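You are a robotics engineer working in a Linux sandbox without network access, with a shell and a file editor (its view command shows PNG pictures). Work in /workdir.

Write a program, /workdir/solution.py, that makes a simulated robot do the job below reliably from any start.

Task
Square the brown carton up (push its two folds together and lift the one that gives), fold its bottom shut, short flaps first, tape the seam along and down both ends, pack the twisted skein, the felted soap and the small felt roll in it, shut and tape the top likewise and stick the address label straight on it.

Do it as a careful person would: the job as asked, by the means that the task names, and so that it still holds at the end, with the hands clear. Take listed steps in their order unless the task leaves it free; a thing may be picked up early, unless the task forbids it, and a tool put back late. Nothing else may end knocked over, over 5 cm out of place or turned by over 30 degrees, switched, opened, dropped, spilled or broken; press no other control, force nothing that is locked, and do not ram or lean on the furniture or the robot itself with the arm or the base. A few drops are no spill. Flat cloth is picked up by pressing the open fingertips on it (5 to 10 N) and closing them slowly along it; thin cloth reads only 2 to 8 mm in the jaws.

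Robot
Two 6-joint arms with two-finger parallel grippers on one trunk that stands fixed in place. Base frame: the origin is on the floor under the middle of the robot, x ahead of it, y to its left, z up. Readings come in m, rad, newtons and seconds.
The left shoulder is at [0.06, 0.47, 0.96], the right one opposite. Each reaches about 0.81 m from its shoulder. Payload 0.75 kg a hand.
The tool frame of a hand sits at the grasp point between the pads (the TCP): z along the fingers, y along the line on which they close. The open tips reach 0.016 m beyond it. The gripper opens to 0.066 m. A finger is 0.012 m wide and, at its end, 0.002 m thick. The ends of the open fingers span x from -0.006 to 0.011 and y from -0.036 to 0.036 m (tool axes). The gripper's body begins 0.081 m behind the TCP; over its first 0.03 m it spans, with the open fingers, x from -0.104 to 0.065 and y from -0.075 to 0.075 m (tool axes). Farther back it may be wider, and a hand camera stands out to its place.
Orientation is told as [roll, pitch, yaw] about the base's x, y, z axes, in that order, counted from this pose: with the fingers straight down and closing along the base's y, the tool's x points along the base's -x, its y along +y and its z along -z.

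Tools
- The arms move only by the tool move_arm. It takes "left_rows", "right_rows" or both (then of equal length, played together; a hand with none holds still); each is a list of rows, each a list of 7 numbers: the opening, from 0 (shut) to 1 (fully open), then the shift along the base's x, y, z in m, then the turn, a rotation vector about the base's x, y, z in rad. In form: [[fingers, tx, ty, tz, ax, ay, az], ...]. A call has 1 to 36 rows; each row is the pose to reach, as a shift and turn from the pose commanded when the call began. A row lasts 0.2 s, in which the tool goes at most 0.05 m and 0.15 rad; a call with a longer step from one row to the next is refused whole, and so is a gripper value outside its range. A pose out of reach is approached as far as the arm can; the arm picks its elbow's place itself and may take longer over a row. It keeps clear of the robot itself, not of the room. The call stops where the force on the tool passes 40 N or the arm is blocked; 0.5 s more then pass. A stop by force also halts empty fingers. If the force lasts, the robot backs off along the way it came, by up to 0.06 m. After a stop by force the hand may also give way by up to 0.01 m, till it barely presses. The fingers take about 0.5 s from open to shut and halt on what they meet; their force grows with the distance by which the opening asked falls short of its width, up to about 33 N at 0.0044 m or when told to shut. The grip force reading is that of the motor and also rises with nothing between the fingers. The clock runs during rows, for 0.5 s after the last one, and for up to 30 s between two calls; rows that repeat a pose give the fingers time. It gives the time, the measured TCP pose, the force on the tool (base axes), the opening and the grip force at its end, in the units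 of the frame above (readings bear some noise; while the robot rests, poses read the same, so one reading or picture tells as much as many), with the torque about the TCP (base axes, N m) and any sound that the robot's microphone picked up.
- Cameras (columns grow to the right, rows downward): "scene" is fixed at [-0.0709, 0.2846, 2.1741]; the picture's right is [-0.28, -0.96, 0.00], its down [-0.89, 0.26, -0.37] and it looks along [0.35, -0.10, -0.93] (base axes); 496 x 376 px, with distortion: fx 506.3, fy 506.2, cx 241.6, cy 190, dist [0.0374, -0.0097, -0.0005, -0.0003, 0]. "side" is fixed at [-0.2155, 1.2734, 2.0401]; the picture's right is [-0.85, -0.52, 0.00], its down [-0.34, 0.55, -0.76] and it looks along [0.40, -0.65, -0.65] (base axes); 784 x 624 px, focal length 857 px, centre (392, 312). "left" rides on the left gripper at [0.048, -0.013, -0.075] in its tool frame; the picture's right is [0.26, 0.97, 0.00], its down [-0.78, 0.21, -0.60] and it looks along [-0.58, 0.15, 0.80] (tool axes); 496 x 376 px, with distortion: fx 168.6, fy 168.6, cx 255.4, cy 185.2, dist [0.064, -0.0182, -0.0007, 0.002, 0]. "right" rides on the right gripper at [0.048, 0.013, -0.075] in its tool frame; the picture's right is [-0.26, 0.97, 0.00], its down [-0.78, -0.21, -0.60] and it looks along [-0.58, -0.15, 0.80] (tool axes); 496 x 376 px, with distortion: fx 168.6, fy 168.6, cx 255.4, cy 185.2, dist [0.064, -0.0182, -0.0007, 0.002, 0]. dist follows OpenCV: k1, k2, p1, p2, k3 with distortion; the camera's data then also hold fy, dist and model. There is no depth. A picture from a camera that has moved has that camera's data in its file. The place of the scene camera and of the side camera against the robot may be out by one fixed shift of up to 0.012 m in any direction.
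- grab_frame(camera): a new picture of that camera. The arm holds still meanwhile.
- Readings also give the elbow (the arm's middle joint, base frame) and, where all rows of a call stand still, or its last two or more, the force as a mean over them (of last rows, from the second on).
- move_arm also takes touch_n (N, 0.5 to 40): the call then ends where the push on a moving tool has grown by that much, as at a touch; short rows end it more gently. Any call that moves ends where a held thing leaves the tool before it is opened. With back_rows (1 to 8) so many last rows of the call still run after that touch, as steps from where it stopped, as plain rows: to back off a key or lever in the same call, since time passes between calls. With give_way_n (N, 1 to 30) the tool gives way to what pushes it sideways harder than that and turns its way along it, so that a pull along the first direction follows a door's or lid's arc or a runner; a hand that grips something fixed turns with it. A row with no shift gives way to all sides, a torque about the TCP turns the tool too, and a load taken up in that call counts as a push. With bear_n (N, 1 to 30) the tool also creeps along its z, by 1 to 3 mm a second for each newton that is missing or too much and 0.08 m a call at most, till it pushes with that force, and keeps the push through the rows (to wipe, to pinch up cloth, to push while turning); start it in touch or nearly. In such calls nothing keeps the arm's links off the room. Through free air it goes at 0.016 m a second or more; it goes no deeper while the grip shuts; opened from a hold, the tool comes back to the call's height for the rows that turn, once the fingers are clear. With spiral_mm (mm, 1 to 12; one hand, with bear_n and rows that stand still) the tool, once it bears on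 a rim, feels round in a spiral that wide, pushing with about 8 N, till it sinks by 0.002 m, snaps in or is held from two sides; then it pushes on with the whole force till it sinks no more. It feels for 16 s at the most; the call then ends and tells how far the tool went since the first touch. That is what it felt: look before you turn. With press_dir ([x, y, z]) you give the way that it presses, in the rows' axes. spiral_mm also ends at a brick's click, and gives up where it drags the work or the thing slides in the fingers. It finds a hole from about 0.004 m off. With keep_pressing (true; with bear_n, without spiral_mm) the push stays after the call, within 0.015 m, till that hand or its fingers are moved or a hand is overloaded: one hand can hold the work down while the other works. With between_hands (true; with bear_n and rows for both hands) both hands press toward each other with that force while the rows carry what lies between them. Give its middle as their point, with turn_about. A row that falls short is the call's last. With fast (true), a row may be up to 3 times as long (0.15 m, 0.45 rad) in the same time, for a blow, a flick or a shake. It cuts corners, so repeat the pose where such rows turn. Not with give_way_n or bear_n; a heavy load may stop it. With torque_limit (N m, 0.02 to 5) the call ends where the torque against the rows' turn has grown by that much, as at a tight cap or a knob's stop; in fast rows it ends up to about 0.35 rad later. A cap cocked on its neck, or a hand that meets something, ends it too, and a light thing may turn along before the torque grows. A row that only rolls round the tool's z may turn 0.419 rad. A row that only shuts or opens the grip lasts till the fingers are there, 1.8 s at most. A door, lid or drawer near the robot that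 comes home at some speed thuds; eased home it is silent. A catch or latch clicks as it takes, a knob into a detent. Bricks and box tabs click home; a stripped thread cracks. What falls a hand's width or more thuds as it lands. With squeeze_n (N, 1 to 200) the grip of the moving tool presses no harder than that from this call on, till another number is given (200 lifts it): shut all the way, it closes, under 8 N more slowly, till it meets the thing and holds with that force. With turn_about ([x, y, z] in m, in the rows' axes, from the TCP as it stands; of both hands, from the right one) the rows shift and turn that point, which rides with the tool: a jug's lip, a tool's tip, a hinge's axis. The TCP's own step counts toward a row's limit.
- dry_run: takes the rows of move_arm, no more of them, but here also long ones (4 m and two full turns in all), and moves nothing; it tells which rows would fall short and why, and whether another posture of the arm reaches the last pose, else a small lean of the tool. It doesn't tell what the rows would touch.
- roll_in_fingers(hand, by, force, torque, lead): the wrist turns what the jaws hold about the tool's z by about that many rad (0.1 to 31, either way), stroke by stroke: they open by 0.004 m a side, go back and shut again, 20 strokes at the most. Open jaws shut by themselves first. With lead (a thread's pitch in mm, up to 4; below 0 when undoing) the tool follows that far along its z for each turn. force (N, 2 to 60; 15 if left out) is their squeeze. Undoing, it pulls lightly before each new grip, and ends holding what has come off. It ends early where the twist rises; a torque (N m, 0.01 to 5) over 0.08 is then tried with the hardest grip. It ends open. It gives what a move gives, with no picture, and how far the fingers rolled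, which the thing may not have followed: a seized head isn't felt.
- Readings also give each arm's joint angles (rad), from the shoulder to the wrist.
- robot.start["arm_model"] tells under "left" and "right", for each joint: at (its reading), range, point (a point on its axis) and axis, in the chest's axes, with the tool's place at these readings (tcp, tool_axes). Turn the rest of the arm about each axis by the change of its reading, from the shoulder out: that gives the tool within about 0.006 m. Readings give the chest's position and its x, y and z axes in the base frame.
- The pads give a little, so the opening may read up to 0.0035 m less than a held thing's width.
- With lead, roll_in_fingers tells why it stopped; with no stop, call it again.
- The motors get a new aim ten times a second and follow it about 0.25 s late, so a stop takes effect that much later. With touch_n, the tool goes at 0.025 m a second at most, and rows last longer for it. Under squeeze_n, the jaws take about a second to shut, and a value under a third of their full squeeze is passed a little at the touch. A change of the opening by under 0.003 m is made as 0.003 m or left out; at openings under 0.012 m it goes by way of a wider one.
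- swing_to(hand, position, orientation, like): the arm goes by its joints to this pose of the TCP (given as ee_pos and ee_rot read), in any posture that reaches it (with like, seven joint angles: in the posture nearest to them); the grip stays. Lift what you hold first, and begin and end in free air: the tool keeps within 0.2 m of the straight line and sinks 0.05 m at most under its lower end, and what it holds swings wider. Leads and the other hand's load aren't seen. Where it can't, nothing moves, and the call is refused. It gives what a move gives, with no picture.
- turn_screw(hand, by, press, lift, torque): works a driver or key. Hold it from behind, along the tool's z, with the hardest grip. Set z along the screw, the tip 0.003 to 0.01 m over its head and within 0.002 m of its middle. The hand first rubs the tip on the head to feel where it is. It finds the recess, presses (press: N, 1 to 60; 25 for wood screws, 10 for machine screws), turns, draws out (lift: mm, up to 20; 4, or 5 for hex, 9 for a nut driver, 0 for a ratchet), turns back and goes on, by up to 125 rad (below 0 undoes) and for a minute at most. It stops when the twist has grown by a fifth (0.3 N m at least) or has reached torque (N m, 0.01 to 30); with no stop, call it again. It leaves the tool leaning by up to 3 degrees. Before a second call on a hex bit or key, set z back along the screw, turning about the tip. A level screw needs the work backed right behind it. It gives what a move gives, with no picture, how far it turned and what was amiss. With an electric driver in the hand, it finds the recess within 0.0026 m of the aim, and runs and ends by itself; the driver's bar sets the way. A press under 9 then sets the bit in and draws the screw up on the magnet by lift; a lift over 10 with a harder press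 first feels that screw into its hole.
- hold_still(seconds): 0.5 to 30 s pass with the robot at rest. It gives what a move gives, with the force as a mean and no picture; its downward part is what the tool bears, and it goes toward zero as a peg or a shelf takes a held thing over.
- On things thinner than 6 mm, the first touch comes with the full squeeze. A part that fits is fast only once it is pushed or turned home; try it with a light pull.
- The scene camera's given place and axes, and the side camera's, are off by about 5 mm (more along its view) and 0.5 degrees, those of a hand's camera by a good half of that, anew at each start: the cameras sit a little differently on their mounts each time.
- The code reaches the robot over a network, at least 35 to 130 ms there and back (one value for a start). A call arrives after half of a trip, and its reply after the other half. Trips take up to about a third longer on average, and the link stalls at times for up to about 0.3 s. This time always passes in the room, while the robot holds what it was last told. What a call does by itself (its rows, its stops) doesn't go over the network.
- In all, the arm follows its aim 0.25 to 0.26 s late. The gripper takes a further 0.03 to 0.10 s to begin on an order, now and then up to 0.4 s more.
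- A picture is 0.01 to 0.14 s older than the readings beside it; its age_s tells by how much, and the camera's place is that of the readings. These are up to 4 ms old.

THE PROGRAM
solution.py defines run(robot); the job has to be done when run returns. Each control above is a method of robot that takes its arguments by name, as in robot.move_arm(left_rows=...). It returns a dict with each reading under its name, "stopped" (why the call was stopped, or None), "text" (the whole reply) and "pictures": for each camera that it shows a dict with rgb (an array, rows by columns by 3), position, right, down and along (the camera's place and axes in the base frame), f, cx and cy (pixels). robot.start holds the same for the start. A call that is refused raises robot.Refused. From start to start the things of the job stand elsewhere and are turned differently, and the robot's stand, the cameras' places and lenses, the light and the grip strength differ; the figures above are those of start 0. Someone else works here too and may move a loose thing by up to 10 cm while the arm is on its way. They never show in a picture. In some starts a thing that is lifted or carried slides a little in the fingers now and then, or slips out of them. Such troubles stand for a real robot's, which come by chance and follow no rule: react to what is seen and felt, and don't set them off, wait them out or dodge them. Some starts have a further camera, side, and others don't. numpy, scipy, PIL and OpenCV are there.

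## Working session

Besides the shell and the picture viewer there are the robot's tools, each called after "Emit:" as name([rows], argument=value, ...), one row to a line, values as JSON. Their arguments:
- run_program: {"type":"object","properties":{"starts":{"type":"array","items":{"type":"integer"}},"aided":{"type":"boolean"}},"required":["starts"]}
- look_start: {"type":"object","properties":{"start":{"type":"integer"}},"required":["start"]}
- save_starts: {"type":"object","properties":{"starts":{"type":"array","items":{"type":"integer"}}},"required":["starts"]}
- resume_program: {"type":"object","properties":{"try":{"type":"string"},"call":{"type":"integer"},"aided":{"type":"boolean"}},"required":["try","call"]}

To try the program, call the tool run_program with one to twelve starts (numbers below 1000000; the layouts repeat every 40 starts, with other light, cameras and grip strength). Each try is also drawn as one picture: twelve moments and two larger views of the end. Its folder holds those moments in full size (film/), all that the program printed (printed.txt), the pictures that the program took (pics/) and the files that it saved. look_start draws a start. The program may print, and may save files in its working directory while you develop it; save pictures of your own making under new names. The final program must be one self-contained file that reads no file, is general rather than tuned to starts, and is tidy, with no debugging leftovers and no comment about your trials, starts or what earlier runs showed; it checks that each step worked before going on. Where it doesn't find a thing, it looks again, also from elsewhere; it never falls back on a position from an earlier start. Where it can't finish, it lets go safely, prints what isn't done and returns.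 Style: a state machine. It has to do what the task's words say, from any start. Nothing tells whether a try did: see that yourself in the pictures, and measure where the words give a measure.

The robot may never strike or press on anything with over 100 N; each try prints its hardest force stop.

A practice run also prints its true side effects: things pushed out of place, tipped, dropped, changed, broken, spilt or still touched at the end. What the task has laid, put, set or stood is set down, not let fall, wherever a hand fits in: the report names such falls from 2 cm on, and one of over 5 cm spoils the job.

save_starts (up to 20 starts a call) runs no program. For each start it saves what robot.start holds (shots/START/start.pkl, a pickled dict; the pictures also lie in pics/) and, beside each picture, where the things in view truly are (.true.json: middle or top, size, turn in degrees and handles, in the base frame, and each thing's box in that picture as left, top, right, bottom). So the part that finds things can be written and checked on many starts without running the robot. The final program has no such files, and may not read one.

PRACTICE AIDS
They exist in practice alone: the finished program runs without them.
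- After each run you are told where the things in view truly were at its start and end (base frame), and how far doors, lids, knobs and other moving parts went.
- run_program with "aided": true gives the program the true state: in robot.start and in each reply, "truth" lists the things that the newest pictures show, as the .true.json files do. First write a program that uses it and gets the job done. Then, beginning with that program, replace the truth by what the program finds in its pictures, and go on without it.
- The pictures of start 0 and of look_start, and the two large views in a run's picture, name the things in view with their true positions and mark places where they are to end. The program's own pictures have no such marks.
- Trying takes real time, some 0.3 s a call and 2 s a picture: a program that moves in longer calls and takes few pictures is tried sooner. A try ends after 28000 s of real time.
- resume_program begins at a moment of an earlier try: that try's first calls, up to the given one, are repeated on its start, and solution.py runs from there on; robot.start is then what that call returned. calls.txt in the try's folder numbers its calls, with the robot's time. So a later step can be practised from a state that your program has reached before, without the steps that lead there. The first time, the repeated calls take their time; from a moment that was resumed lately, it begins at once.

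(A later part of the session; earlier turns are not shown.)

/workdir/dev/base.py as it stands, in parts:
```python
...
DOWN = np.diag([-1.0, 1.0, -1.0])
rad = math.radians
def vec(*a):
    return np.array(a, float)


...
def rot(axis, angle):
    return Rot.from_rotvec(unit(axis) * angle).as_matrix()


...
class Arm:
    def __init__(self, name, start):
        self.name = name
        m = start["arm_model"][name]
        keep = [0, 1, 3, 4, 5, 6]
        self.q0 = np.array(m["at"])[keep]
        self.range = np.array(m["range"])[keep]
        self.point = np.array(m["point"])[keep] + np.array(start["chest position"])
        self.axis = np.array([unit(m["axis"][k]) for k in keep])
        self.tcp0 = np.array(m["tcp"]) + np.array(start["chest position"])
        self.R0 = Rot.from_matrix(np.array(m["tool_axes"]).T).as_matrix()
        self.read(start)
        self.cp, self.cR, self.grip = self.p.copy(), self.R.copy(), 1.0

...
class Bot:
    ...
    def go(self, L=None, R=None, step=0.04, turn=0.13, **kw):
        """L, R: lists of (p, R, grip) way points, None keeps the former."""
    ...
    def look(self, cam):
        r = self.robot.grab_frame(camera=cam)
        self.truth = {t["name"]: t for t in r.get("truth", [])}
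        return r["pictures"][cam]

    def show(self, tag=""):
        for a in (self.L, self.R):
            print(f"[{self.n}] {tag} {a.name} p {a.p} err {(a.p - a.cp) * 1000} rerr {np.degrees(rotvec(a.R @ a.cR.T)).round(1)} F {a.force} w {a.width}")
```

```bash
cd /workdir; cat > dev/mont.py <<'EOF'
import sys
from PIL import Image, ImageDraw
def mont(out, files, cols=2, scale=1.0, rot=False, crop=None):
    ims=[]
    for f in files:
        im=Image.open(f).convert('RGB')
        if crop: im=im.crop(crop)
        if rot: im=im.rotate(180)
        im=im.resize((int(im.width*scale),int(im.height*scale)),Image.LANCZOS)
        ImageDraw.Draw(im).text((3,3),f.split('/')[-1],fill=(255,0,0))
        ims.append(im)
    w=max(i.width for i in ims); h=max(i.height for i in ims)
    W=Image.new('RGB',(w*cols,h*((len(ims)+cols-1)//cols)))
    for i,im in enumerate(ims): W.paste(im,((i%cols)*w,(i//cols)*h))
    W.save(out)
if __name__=='__main__':
    import argparse
    a=argparse.ArgumentParser(); a.add_argument('files',nargs='+'); a.add_argument('-o',default='/workdir/tmp/a.png'); a.add_argument('-c',type=int,default=2); a.add_argument('-s',type=float,default=1.0); a.add_argument('-r',action='store_true'); a.add_argument('-k',default=None)
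    n=a.parse_args(); mont(n.o,n.files,n.c,n.s,n.r,tuple(map(int,n.k.split(','))) if n.k else None)
EOF
ls runs/005_start0/pics/*.png; P=runs/005_start0/pics; python3 dev/mont.py -r -s 1.7 $P/003_left.png $P/006_left.png $P/009_left.png $P/012_left.png; python3 dev/mont.py -o tmp/b.png -r -s 1.3 -c 3 $P/004_right.png $P/007_right.png $P/010_right.png $P/013_right.png $P/015_right.png $P/017_left.png
```

```text
runs/005_start0/pics/000_left.png
runs/005_start0/pics/000_right.png
runs/005_start0/pics/000_scene.png
runs/005_start0/pics/000_side.png
runs/005_start0/pics/003_left.png
runs/005_start0/pics/004_right.png
runs/005_start0/pics/007_left.png
runs/005_start0/pics/008_right.png
runs/005_start0/pics/010_left.png
runs/005_start0/pics/011_right.png
runs/005_start0/pics/013_left.png
runs/005_start0/pics/014_right.png
runs/005_start0/pics/017_right.png
runs/005_start0/pics/019_left.png
runs/005_start0/pics/020_scene.png
runs/005_start0/pics/021_side.pngTraceback (most recent call last):
  File "/workdir/dev/mont.py", line 19, in <module>
    n=a.parse_args(); mont(n.o,n.files,n.c,n.s,n.r,tuple(map(int,n.k.split(','))) if n.k else None)
                      ~~~~^^^^^^^^^^^^^^^^^^^^^^^^^^^^^^^^^^^^^^^^^^^^^^^^^^^^^^^^^^^^^^^^^^^^^^^^^
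  File "/workdir/dev/mont.py", line 6, in mont
    im=Image.open(f).convert('RGB')
       ~~~~~~~~~~^^^
    fp = builtins.open(filename, "rb")
FileNotFoundError: [Errno 2] No such file or directory: 'runs/005_start0/pics/006_left.png'
Traceback (most recent call last):
  File "/workdir/dev/mont.py", line 19, in <module>
    n=a.parse_args(); mont(n.o,n.files,n.c,n.s,n.r,tuple(map(int,n.k.split(','))) if n.k else None)
                      ~~~~^^^^^^^^^^^^^^^^^^^^^^^^^^^^^^^^^^^^^^^^^^^^^^^^^^^^^^^^^^^^^^^^^^^^^^^^^
  File "/workdir/dev/mont.py", line 6, in mont
    im=Image.open(f).convert('RGB')
       ~~~~~~~~~~^^^
FileNotFoundError: [Errno 2] No such file or directory: 'runs/005_start0/pics/007_right.png'
```

View /workdir/tmp/a.png

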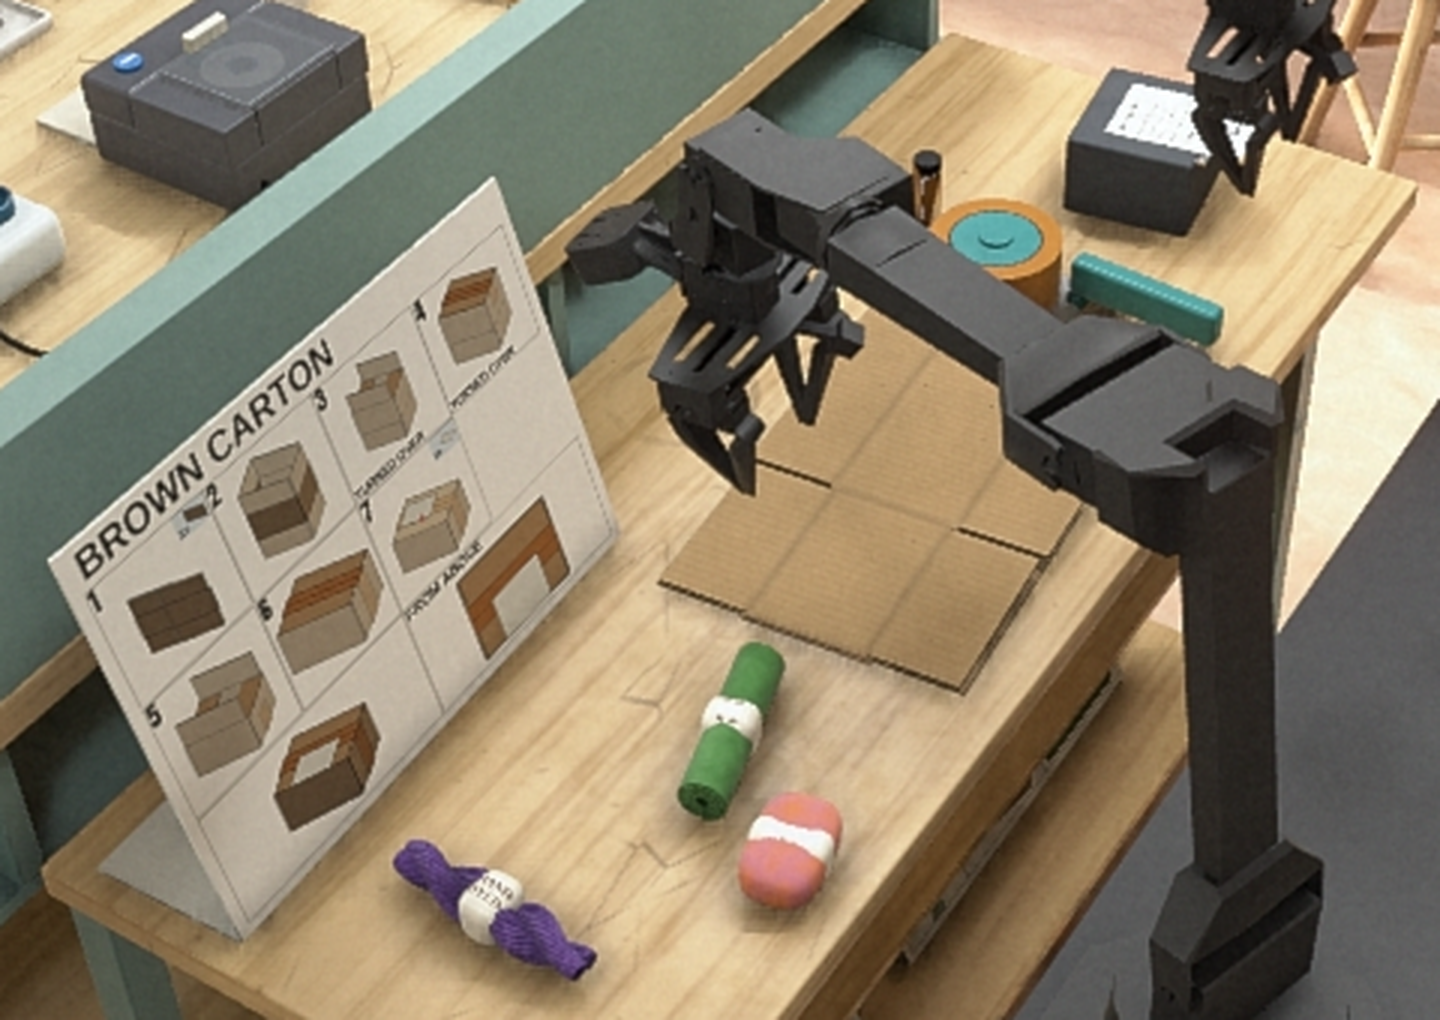

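View /workdir/tmp/b.png

```text
The path /workdir/tmp/b.png does not exist. Please provide a valid path.
```

```bash
cd /workdir; P=runs/005_start0/pics; python3 dev/mont.py -r -s 1.7 $P/003_left.png $P/007_left.png $P/010_left.png $P/013_left.png; python3 dev/mont.py -o tmp/b.png -r -s 1.3 -c 3 $P/004_right.png $P/008_right.png $P/011_right.png $P/014_right.png $P/017_right.png $P/019_left.png
```

```text
(no output)
```

View /workdir/tmp/a.png

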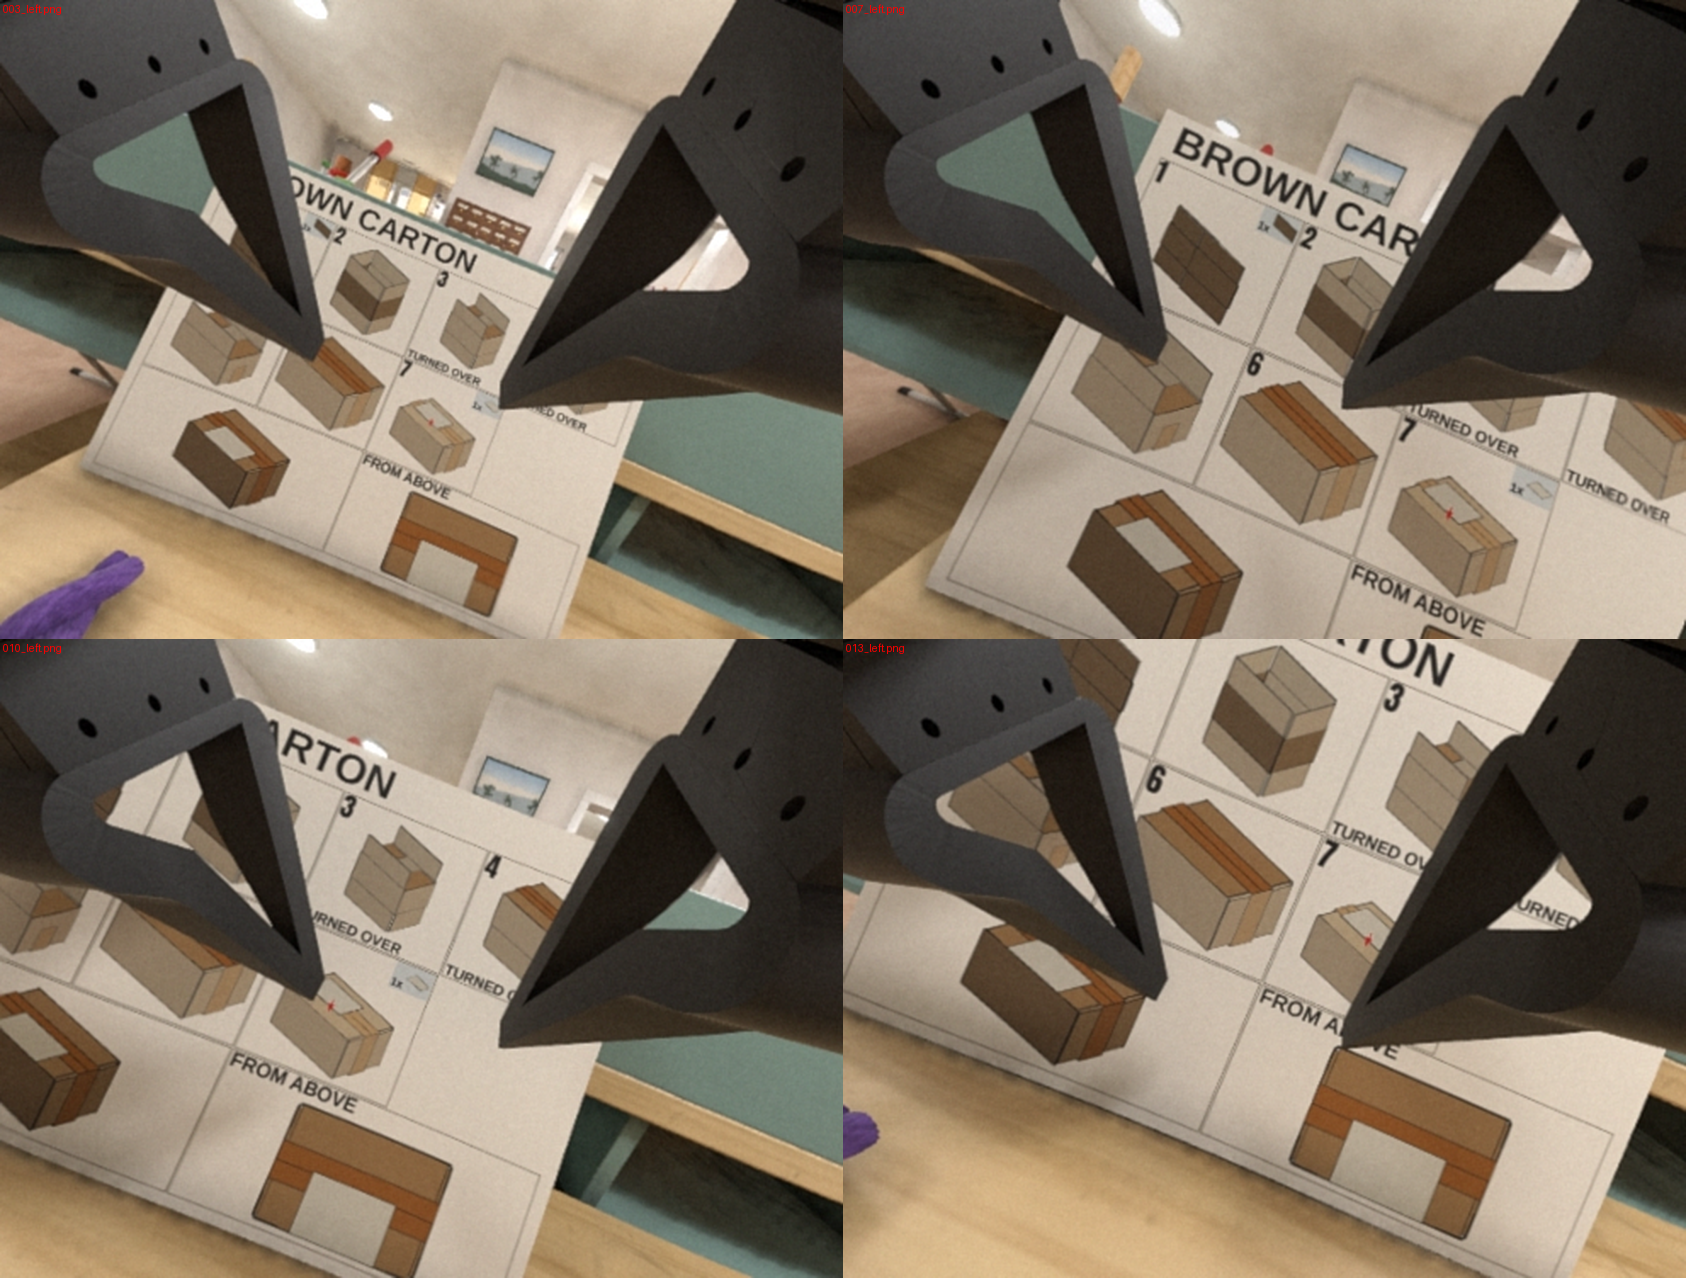

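View /workdir/tmp/b.png

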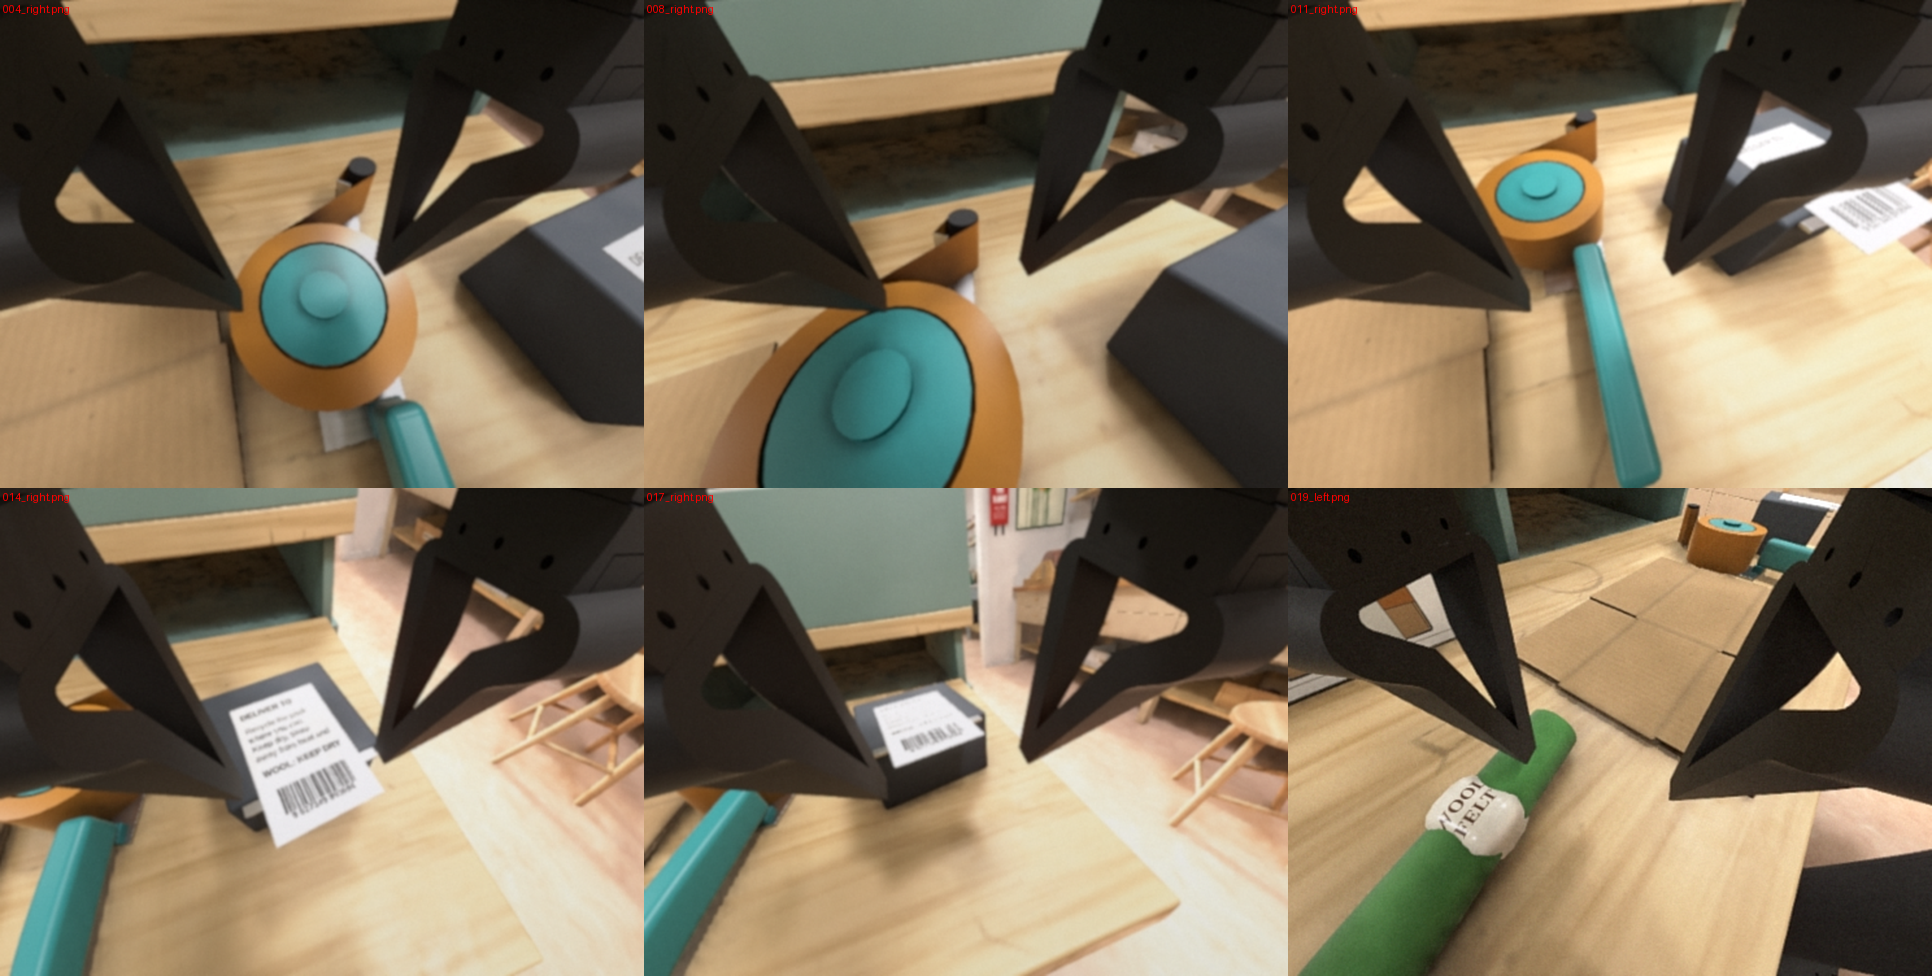

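```bash
cd /workdir/dev; cat > cam.py <<'EOF'
import json, numpy as np, cv2
from PIL import Image
def load(path):
    d=json.load(open(path.replace('.png','.json')))
    d={k:(np.array(v) if isinstance(v,list) else v) for k,v in d.items()}
    d['rgb']=np.array(Image.open(path).convert('RGB'))
    return d
def K(p): return np.array([[p['f'],0,p['cx']],[0,p.get('fy',p['f']),p['cy']],[0,0,1.]])
def proj(p,P):
    P=np.asarray(P,float); sh=P.shape[:-1]
    c=(P.reshape(-1,3)-p['position'])@np.array([p['right'],p['down'],p['along']]).T
    x,y=c[:,0]/c[:,2],c[:,1]/c[:,2]
    k1,k2,p1,p2,k3=p.get('dist',np.zeros(5)); r2=x*x+y*y; s=1+k1*r2+k2*r2*r2+k3*r2**3
    u=x*s+2*p1*x*y+p2*(r2+2*x*x); v=y*s+p1*(r2+2*y*y)+2*p2*x*y
    out=np.stack([u*p['f']+p['cx'],v*p.get('fy',p['f'])+p['cy']],-1)
    out[(c[:,2]<=0)|(r2>4)]=-1e4
    return out.reshape(*sh,2)
def ray(p,uv):
    uv=np.asarray(uv,float).reshape(-1,1,2)
    n=cv2.undistortPoints(uv,K(p),np.asarray(p.get('dist',np.zeros(5)),float)).reshape(-1,2)
    return n[:,:1]*p['right']+n[:,1:]*p['down']+p['along']
def onz(p,uv,z):
    d=ray(p,uv); return p['position']+d*((z-p['position'][2])/d[:,2:])
def ortho(p,x0,x1,y0,y1,z,res=0.001,grid=0.05):
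    xs=np.arange(x1,x0,-res); ys=np.arange(y1,y0,-res)
    P=np.stack([*np.meshgrid(xs,ys,indexing='ij'),np.full((len(xs),len(ys)),z)],-1)
    uv=proj(p,P).astype(np.float32)
    im=cv2.remap(p['rgb'],uv[...,0],uv[...,1],cv2.INTER_CUBIC)
    if grid:
        for x in np.arange(np.ceil(x0/grid)*grid,x1,grid):
            r=int(round((x1-x)/res)); cv2.line(im,(0,r),(12,r),(255,0,0),1); cv2.putText(im,f'{x:.2f}',(14,r+4),0,0.35,(255,0,0))
            for y in np.arange(np.ceil(y0/grid)*grid,y1,grid):
                cv2.circle(im,(int(round((y1-y)/res)),r),1,(255,0,0),-1)
        for y in np.arange(np.ceil(y0/grid)*grid,y1,grid):
            c=int(round((y1-y)/res)); cv2.line(im,(c,0),(c,12),(255,0,0),1); cv2.putText(im,f'{y:.2f}',(c-14,22),0,0.35,(255,0,0))
    return im
def save(path,im): Image.fromarray(im).save(path)
EOF
python3 -c "
from cam import *
P='../runs/005_start0/pics/'
ims=[ortho(load(P+f),0.36,0.72,-0.28,-0.11,z,0.0005,0.02) for f,z in [('004_right.png',0.795),('004_right.png',0.743),('011_right.png',0.785),('020_scene.png',0.79)]]
ims.append(ortho(load('../shots/1/pics/000_scene.png'),0.32,0.68,-0.33,-0.16,0.77,0.0005,0.02)[:720,:340])
save('../tmp/a.png',np.hstack([i[:720] for i in ims]))
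"
```

```text
(no output)
```

View /workdir/tmp/a.png

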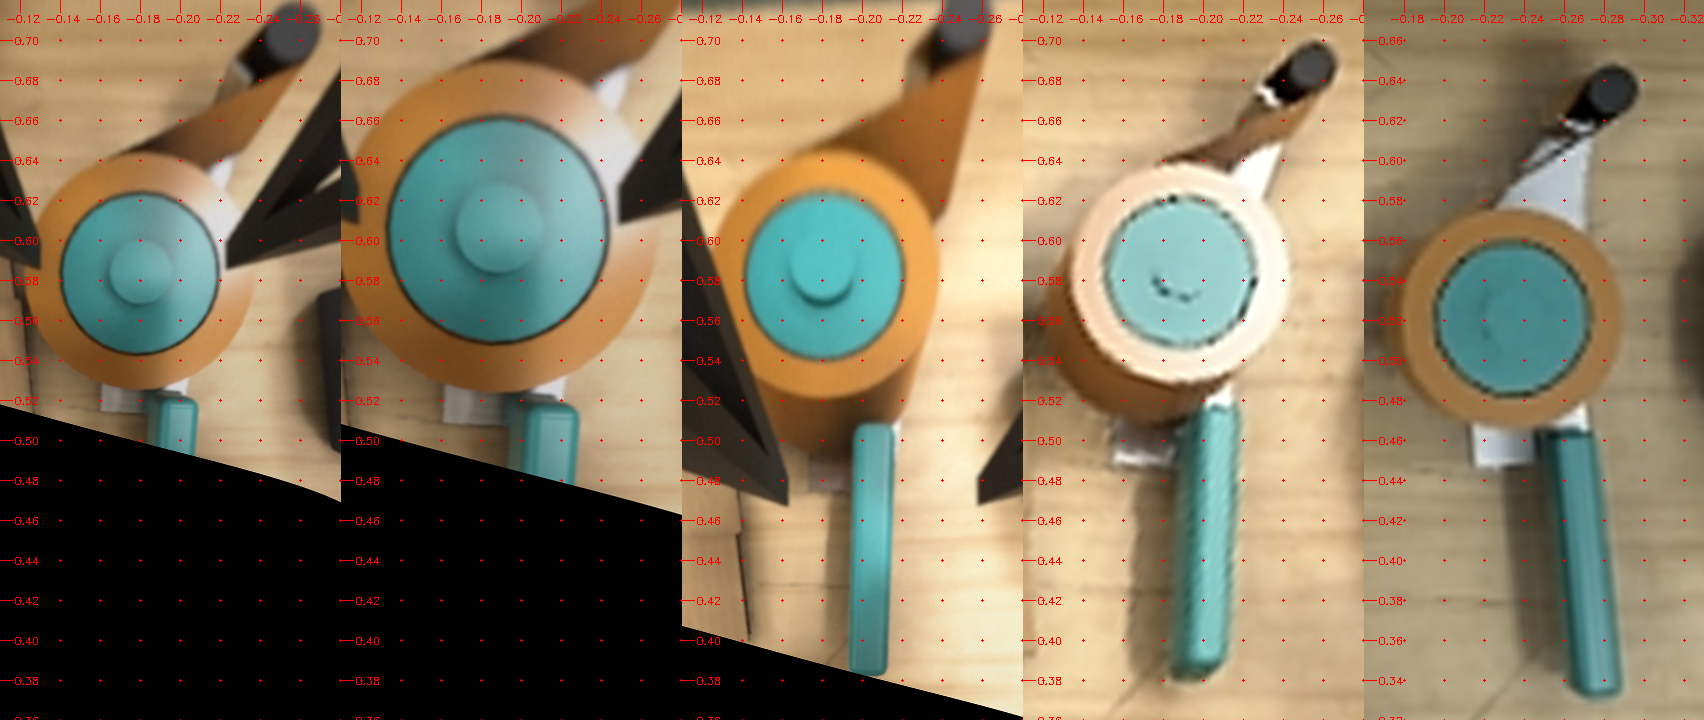

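```bash
cd /workdir/dev; cat > e2.py <<'EOF'
def ori(az, tilt, roll=0.0):
    """fingers lean by tilt (deg) from straight down toward azimuth az (deg)"""
    return rot(Z, rad(az)) @ rot(Y, -rad(tilt)) @ DOWN @ rot(Z, rad(roll))

def run(robot):
    b = Bot(robot)
    nose = vec(0.672, -0.245, 0.80)
    b.go(R=(vec(0.55, -0.22, 0.92), DOWN))
    for az, tilt, roll, off in [(0, 0, 0, (0.0, 0.0, 0.03)), (0, 0, 180, (0.0, 0.0, 0.03)), (0, 0, 90, (0, 0, 0.03)), (0, 0, -90, (0.0, 0.0, 0.03)), (-45, 30, 0, (-0.0, 0.02, 0.03)), (60, 35, 0, (0, 0, 0.025))]:
        if roll == 180:
            b.go(R=(None, ori(0, 0, 90)))
            roll = 150
        b.go(R=(nose + off, ori(az, tilt, roll))); b.show()
        b.look("right")
    b.go(R=(vec(0.55, -0.22, 0.92), DOWN))
    # squaring
    c = vec(0.495, 0.122, 0.74); yaw = -85.0
    e = vec(math.cos(rad(yaw)), math.sin(rad(yaw)), 0)
    lf = c - 0.105 * e; hinge = c + 0.105 * e; rf = hinge + 0.14 * e
    RL = ori(yaw, 25); RR = ori(yaw + 180, 25)
    b.go(L=[(lf - 0.02 * e + 0.12 * Z, RL, 0)], R=[(rf + 0.012 * e + 0.12 * Z, RR, 0)]); b.show()
    b.go(L=(lf - 0.02 * e + 0.03 * Z, RL, 0), R=(rf + 0.012 * e + 0.03 * Z, RR, 0)); b.show()
    b.look("left"); b.look("right"); b.look("side")
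    r = b.go(L=(lf - 0.02 * e - 0.01 * Z, RL, 0), touch_n=4); print(r["text"][:400]); b.show()
    b.go(L=(None,)); b.show()
    b.go(L=(None,)); b.show()
EOF
cat base.py e2.py > ../solution.py
```

```text
(no output)
```

Emit:
run_program(starts=[0], aided=true)

```text
start 0: the program ran to its end; ended at 35 s after 23 calls; force stops 0; side effects: order roll is still touched; picture: runs/006_start0/film.png
truly, at the start (base frame, m): brown carton middle [0.495, 0.122, 0.742], turned -85.0 degrees; twisted skein middle [0.518, 0.536, 0.758], turned 175.0 degrees; brown carton inside top [0.451, 0.119, 0.813], turned -85.0 degrees; felted soap middle [0.387, 0.399, 0.756], turned 102.0 degrees; small felt roll middle [0.474, 0.335, 0.759], turned -74.0 degrees; address label middle [0.499, -0.385, 0.815], turned -81.0 degrees; leaflet middle [0.709, 0.42, 0.887], turned -88.0 degrees; brown carton left bottom flap middle [0.41, 0.15, 0.748], turned to 0.0 degrees (shut 90.0, open 0.0); brown carton left wall middle [0.492, 0.157, 0.748], turned to 2.0 degrees (shut 90.0, open 0.0); brown carton back bottom flap middle [0.421, -0.024, 0.751], turned to 0.0 degrees (shut 90.0, open 0.0); brown carton left top flap middle [0.574, 0.164, 0.748], turned to 0.0 degrees (shut 90.0, open 0.0); brown carton front bottom flap middle [0.409, 0.115, 0.742], turned to 0.0 degrees (shut 90.0, open 0.0); brown carton front top flap middle [0.581, 0.13, 0.742], turned to 0.0 degrees (shut 90.0, open 0.0); brown carton back wall middle [0.507, -0.017, 0.751], turned to 178.0 degrees (shut 90.0, open 0.0); teal tape gun middle [0.531, -0.195, 0.769], turned -3.0 degrees; brown carton back top flap middle [0.593, -0.01, 0.751], turned to 0.0 degrees (shut 90.0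, open 0.0)
truly, at the end (base frame, m): brown carton middle [0.495, 0.122, 0.742], turned -85.0 degrees; twisted skein middle [0.518, 0.536, 0.758], turned 175.0 degrees; brown carton inside top [0.451, 0.119, 0.813], turned -85.0 degrees; felted soap middle [0.387, 0.399, 0.756], turned 102.0 degrees; small felt roll middle [0.474, 0.335, 0.759], turned -74.0 degrees; address label middle [0.499, -0.385, 0.815], turned -81.0 degrees; brown carton left wall middle [0.492, 0.157, 0.748], turned to 2.0 degrees (shut 90.0, open 0.0); brown carton right bottom flap middle [0.428, -0.059, 0.744], turned to -0.0 degrees (shut 90.0, open 0.0); brown carton left top flap middle [0.574, 0.164, 0.748], turned to 0.0 degrees (shut 90.0, open 0.0); brown carton left bottom flap middle [0.41, 0.15, 0.748], turned to 0.0 degrees (shut 90.0, open 0.0); brown carton right wall middle [0.51, -0.052, 0.744], turned to 2.0 degrees (shut 90.0, open 0.0); brown carton back bottom flap middle [0.421, -0.024, 0.751], turned to 0.0 degrees (shut 90.0, open 0.0); teal tape gun middle [0.531, -0.195, 0.769], turned -3.0 degrees; brown carton back wall middle [0.507, -0.017, 0.751], turned to 178.0 degrees (shut 90.0, open 0.0); brown carton front top flap middle [0.581, 0.13, 0.742], turned to 0.0 degrees (shut 90.0, open 0.0); brown carton front bottom flap middle [0.409, 0.115, 0.742], turned to 0.0 degrees (shut 90.0, open 0.0)
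truly, parts that move: brown carton left bottom flap turns from 90 (shut) to 0 (open) degrees: 0 at the start, 0 to 0 on the way, 0 at the end; brown carton left wall turns from 90 (shut) to 0 (open) degrees: 2 at the start, 2 to 2 on the way, 2 at the end; brown carton back bottom flap turns from 90 (shut) to 0 (open) degrees: 0 at the start, 0 to 0 on the way, 0 at the end; brown carton left top flap turns from 90 (shut) to 0 (open) degrees: 0 at the start, 0 to 0 on the way, 0 at the end; brown carton front bottom flap turns from 90 (shut) to 0 (open) degrees: 0 at the start, 0 to 0 on the way, 0 at the end; brown carton front top flap turns from 90 (shut) to 0 (open) degrees: 0 at the start, 0 to 0 on the way, 0 at the end; brown carton back wall turns from 90 (shut) to 0 (open) degrees: 178 at the start, 178 to 178 on the way, 178 at the end; brown carton back top flap turns from 90 (shut) to 0 (open) degrees: 0 at the start, 0 to 0 on the way, 0 at the end
7 0.3368 1.0366] err [0. 0. 0.] rerr [0. 0. 0.] F [-1.4  0.7 -1.6] w 0.0659
[5]  right p [ 0.6015 -0.2378  0.8566] err [-70.5   7.2  26.6] rerr [-0.6  1.1 36.9] F [ 0.   0.1 -3.1] w 0.0659
[6]  left p [0.4337 0.3368 1.0366] err [0. 0. 0.] rerr [0. 0. 0.] F [-1.7  0.7 -1.7] w 0.0659
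[6]  right p [ 0.6017 -0.2389  0.8693] err [-70.3   6.1  39.3] rerr [  0.2   2.4 -13.8] F [-4.2 -1.6  1.2] w 0.0659
[7]  left p [0.4337 0.3368 1.0366] err [0. 0. 0.] rerr [0. 0. 0.] F [-2.2  1.1 -0.8] w 0.0659
[7]  right p [ 0.6004 -0.2196  0.8695] err [-71.6   5.4  39.5] rerr [  4.2  -4.8 -10.9] F [-10.7  -6.9  -0.6] w 0.0659
[8]  left p [0.4337 0.3368 1.0366] err [0. 0. 0.] rerr [0. 0. 0.] F [-1.9  0.3 -1.3] w 0.0659
[8]  right p [ 0.6003 -0.2395  0.8645] err [-71.7   5.5  39.5] rerr [  4.4   8.1 -10.7] F [-7.8 -2.2  0.4] w 0.0659
[10]  left p [0.4802 0.2471 0.8605] err [-3.9055  0.5757  0.5   ] rerr [-0.4  1.3 -0.4] F [-6.7  2.   1.7] w 0.0
[10]  right p [ 0.447  -0.1308  0.9022] err [-70.399   3.222  42.2  ] rerr [ -0.5   7.2 -12.2] F [-5. -4.  1.] w 0.0
[11]  left p [0.4823 0.2463 0.7745] err [-1.8055 -0.2243  4.5   ] rerr [-0.7  0.8 -0.4] F [ 1.5 -0.6  3.1] w 0.0
[11]  right p [ 0.4485 -0.1267  0.8184] err [-68.899   7.322  48.4  ] rerr [ -0.2   6.8 -11.7] F [1.1 0.1 2.3] w 0.0
STOPPED stopped in row 1 (left hand): the force on the tool changed by as much as was asked; the commanded pose now lies on the row's line, as far along as the tool got
time_s: 33.6
left_ee_pos: [0.4801, 0.244, 0.7545]
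left_ee_rot: [-0.023, -0.447, -1.478]
left_force: [2.6, -1.4, -0.1]
left_wrist_torque: [-0.03, -0.14, 0.1]
left_width: 0.0
left_gripper_force: 26.0
left_joint angles: [0.323, 0.684, 0.0, 1.71, 0.681, 0.698, -1.681]
left_elbow: [0.2841, 0.3949, 1.155]
right_ee_pos: [0.4476, -0.1269, 0.8168]
right_ee_rot: [0.135, -0.428, 1.398]
right_force: [-3.7, -1
[12]  left p [0.4801 0.244  0.7545] err [0. 0. 0.] rerr [0. 0. 0.] F [ 2.6 -1.4 -0.1] w 0.0
[12]  right p [ 0.4476 -0.1269  0.8168] err [-69.799   7.122  46.8  ] rerr [ -0.2   7.  -11.6] F [-3.7 -1.9  0.1] w 0.0
[13]  left p [0.48   0.244  0.7545] err [-0.1  0.   0. ] rerr [0. 0. 0.] F [ 6.  -3.  -2.3] w 0.0
[13]  right p [ 0.4476 -0.1269  0.8168] err [-69.799   7.122  46.8  ] rerr [ -0.2   7.  -11.6] F [-3.5 -1.7  0.5] w 0.0
[14]  left p [0.48   0.244  0.7545] err [-0.1  0.   0. ] rerr [0. 0. 0.] F [ 6.  -3.  -2.1] w 0.0
[14]  right p [ 0.4476 -0.1269  0.8168] err [-69.799   7.122  46.8  ] rerr [ -0.2   7.  -11.6] F [-3.6 -1.3 -0.2] w 0.0
```

```bash
cd /workdir; head -c 1200 runs/006_start0/printed.txt; ls runs/006_start0/pics/*.png | tr '\n' ' '; cat runs/006_start0/calls.txt | head -8; P=runs/006_start0/pics; python3 dev/mont.py -r -c 4 $P/00[3-9]_*.png $P/01[0-9]_[lr]*.png
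```

```text
[2]  left p [0.4337 0.3368 1.0366] err [0. 0. 0.] rerr [0. 0. 0.] F [-1.7  1.1 -1.6] w 0.0659
[2]  right p [ 0.6055 -0.2372  0.8704] err [-66.5   7.8  40.4] rerr [ 0.6  0.7 -0.3] F [-8.4 -3.3  0.1] w 0.0659
[4]  left p [0.4337 0.3368 1.0366] err [0. 0. 0.] rerr [0. 0. 0.] F [-2.   0.4 -1.4] w 0.0659
[4]  right p [ 0.6052 -0.2384  0.8697] err [-66.8   6.6  39.7] rerr [-1.4  0.9 37.2] F [-3.5 -2.1  0.8] w 0.0659
[5]  left p [0.4337 0.3368 1.0366] err [0. 0. 0.] rerr [0. 0. 0.] F [-1.4  0.7 -1.6] w 0.0659
[5]  right p [ 0.6015 -0.2378  0.8566] err [-70.5   7.2  26.6] rerr [-0.6  1.1 36.9] F [ 0.   0.1 -3.1] w 0.0659
[6]  left p [0.4337 0.3368 1.0366] err [0. 0. 0.] rerr [0. 0. 0.] F [-1.7  0.7 -1.7] w 0.0659
[6]  right p [ 0.6017 -0.2389  0.8693] err [-70.3   6.1  39.3] rerr [  0.2   2.4 -13.8] F [-4.2 -1.6  1.2] w 0.0659
[7]  left p [0.4337 0.3368 1.0366] err [0. 0. 0.] rerr [0. 0. 0.] F [-2.2  1.1 -0.8] w 0.0659
[7]  right p [ 0.6004 -0.2196  0.8695] err [-71.6   5.4  39.5] rerr [  4.2  -4.8 -10.9] F [-10.7  -6.9  -0.6] w 0.0659
[8]  left p [0.4337 0.3368 1.0366] err [0. 0. 0.] rerr [0. 0. 0.] F [-1.9  0.3 -1.3] w 0.0659
[8]  right p [ 0.6003 -0.2395  0.8645] err [-71.7   5.5  39.5]runs/006_start0/pics/000_left.png runs/006_start0/pics/000_right.png runs/006_start0/pics/000_scene.png runs/006_start0/pics/000_side.png runs/006_start0/pics/003_right.png runs/006_start0/pics/007_right.png runs/006_start0/pics/009_right.png runs/006_start0/pics/012_right.png runs/006_start0/pics/014_right.png runs/006_start0/pics/017_right.png runs/006_start0/pics/022_left.png runs/006_start0/pics/023_right.png runs/006_start0/pics/024_side.png 1 2.7 s move_arm
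2 4.0 s move_arm
3 4.0 s grab_frame
4 7.2 s move_arm
5 8.8 s move_arm
6 8.9 s grab_frame
7 11.5 s move_arm
8 11.6 s grab_frame
```

View /workdir/tmp/a.png

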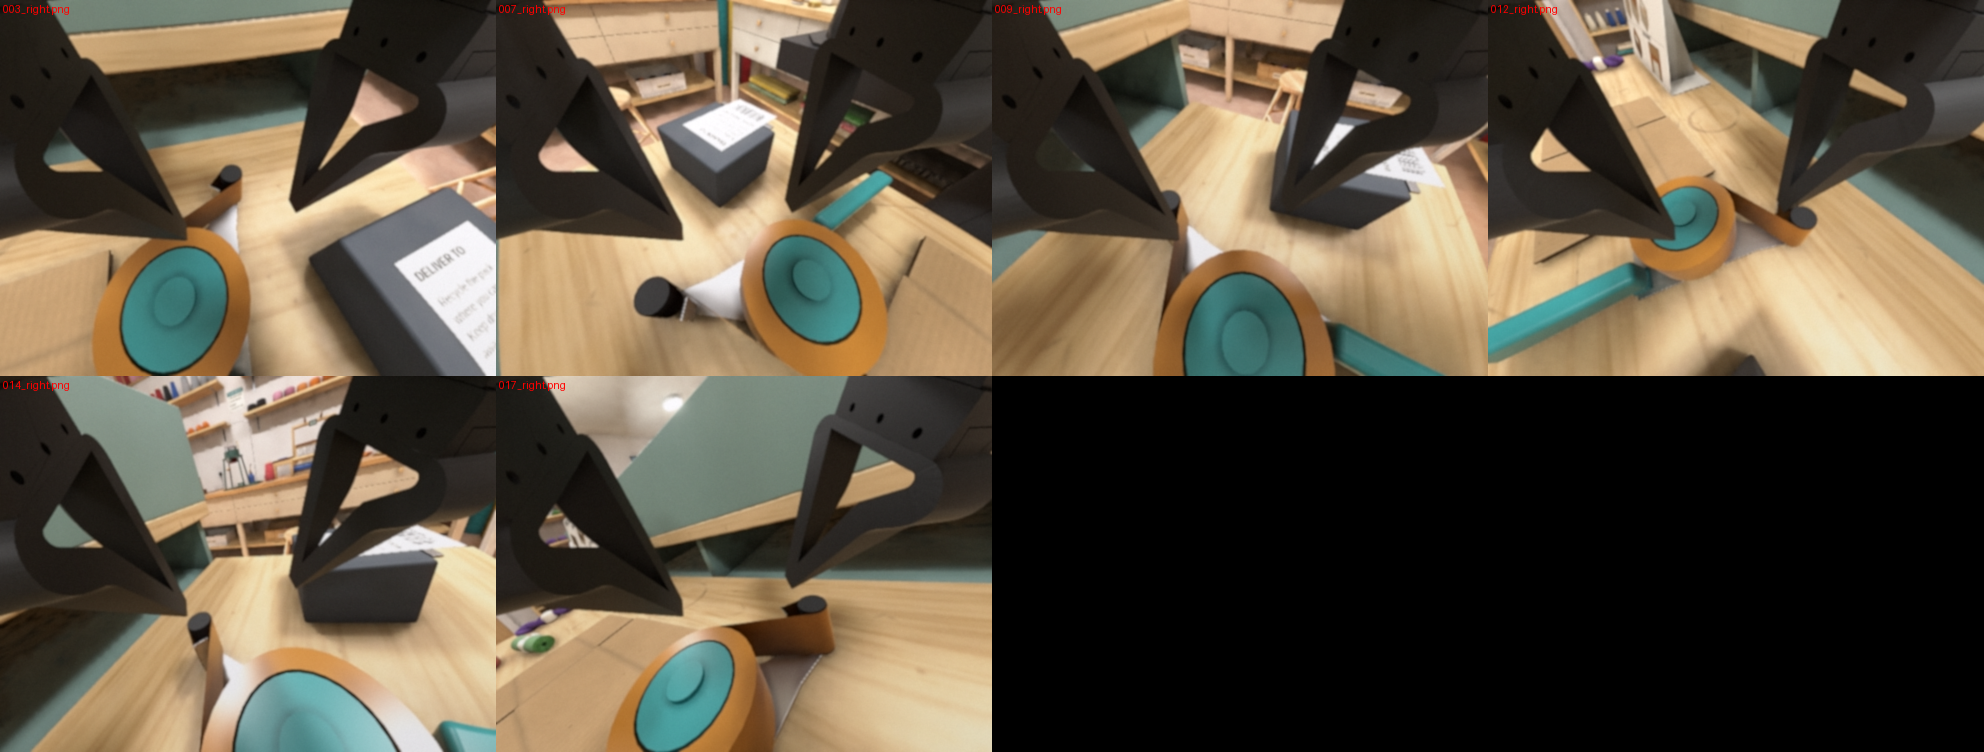

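```bash
cd /workdir; python3 -c "
from PIL import Image
P='runs/006_start0/pics/'
W=Image.new('RGB',(1800,480))
for i,(f,c) in enumerate([('007_right.png',(170,300)),('014_right.png',(205,270)),('017_right.png',(305,250)),('003_right.png',(228,195)),('012_right.png',(300,222))]):
    W.paste(Image.open(P+f).rotate(180).crop((c[0]-45,c[1]-60,c[0]+45,c[1]+60)).resize((360,480),Image.BICUBIC).point(lambda v:int(255*(v/255)**0.7)),(i*360,0))
W.save('tmp/a.png')"
```

```text
(no output)
```

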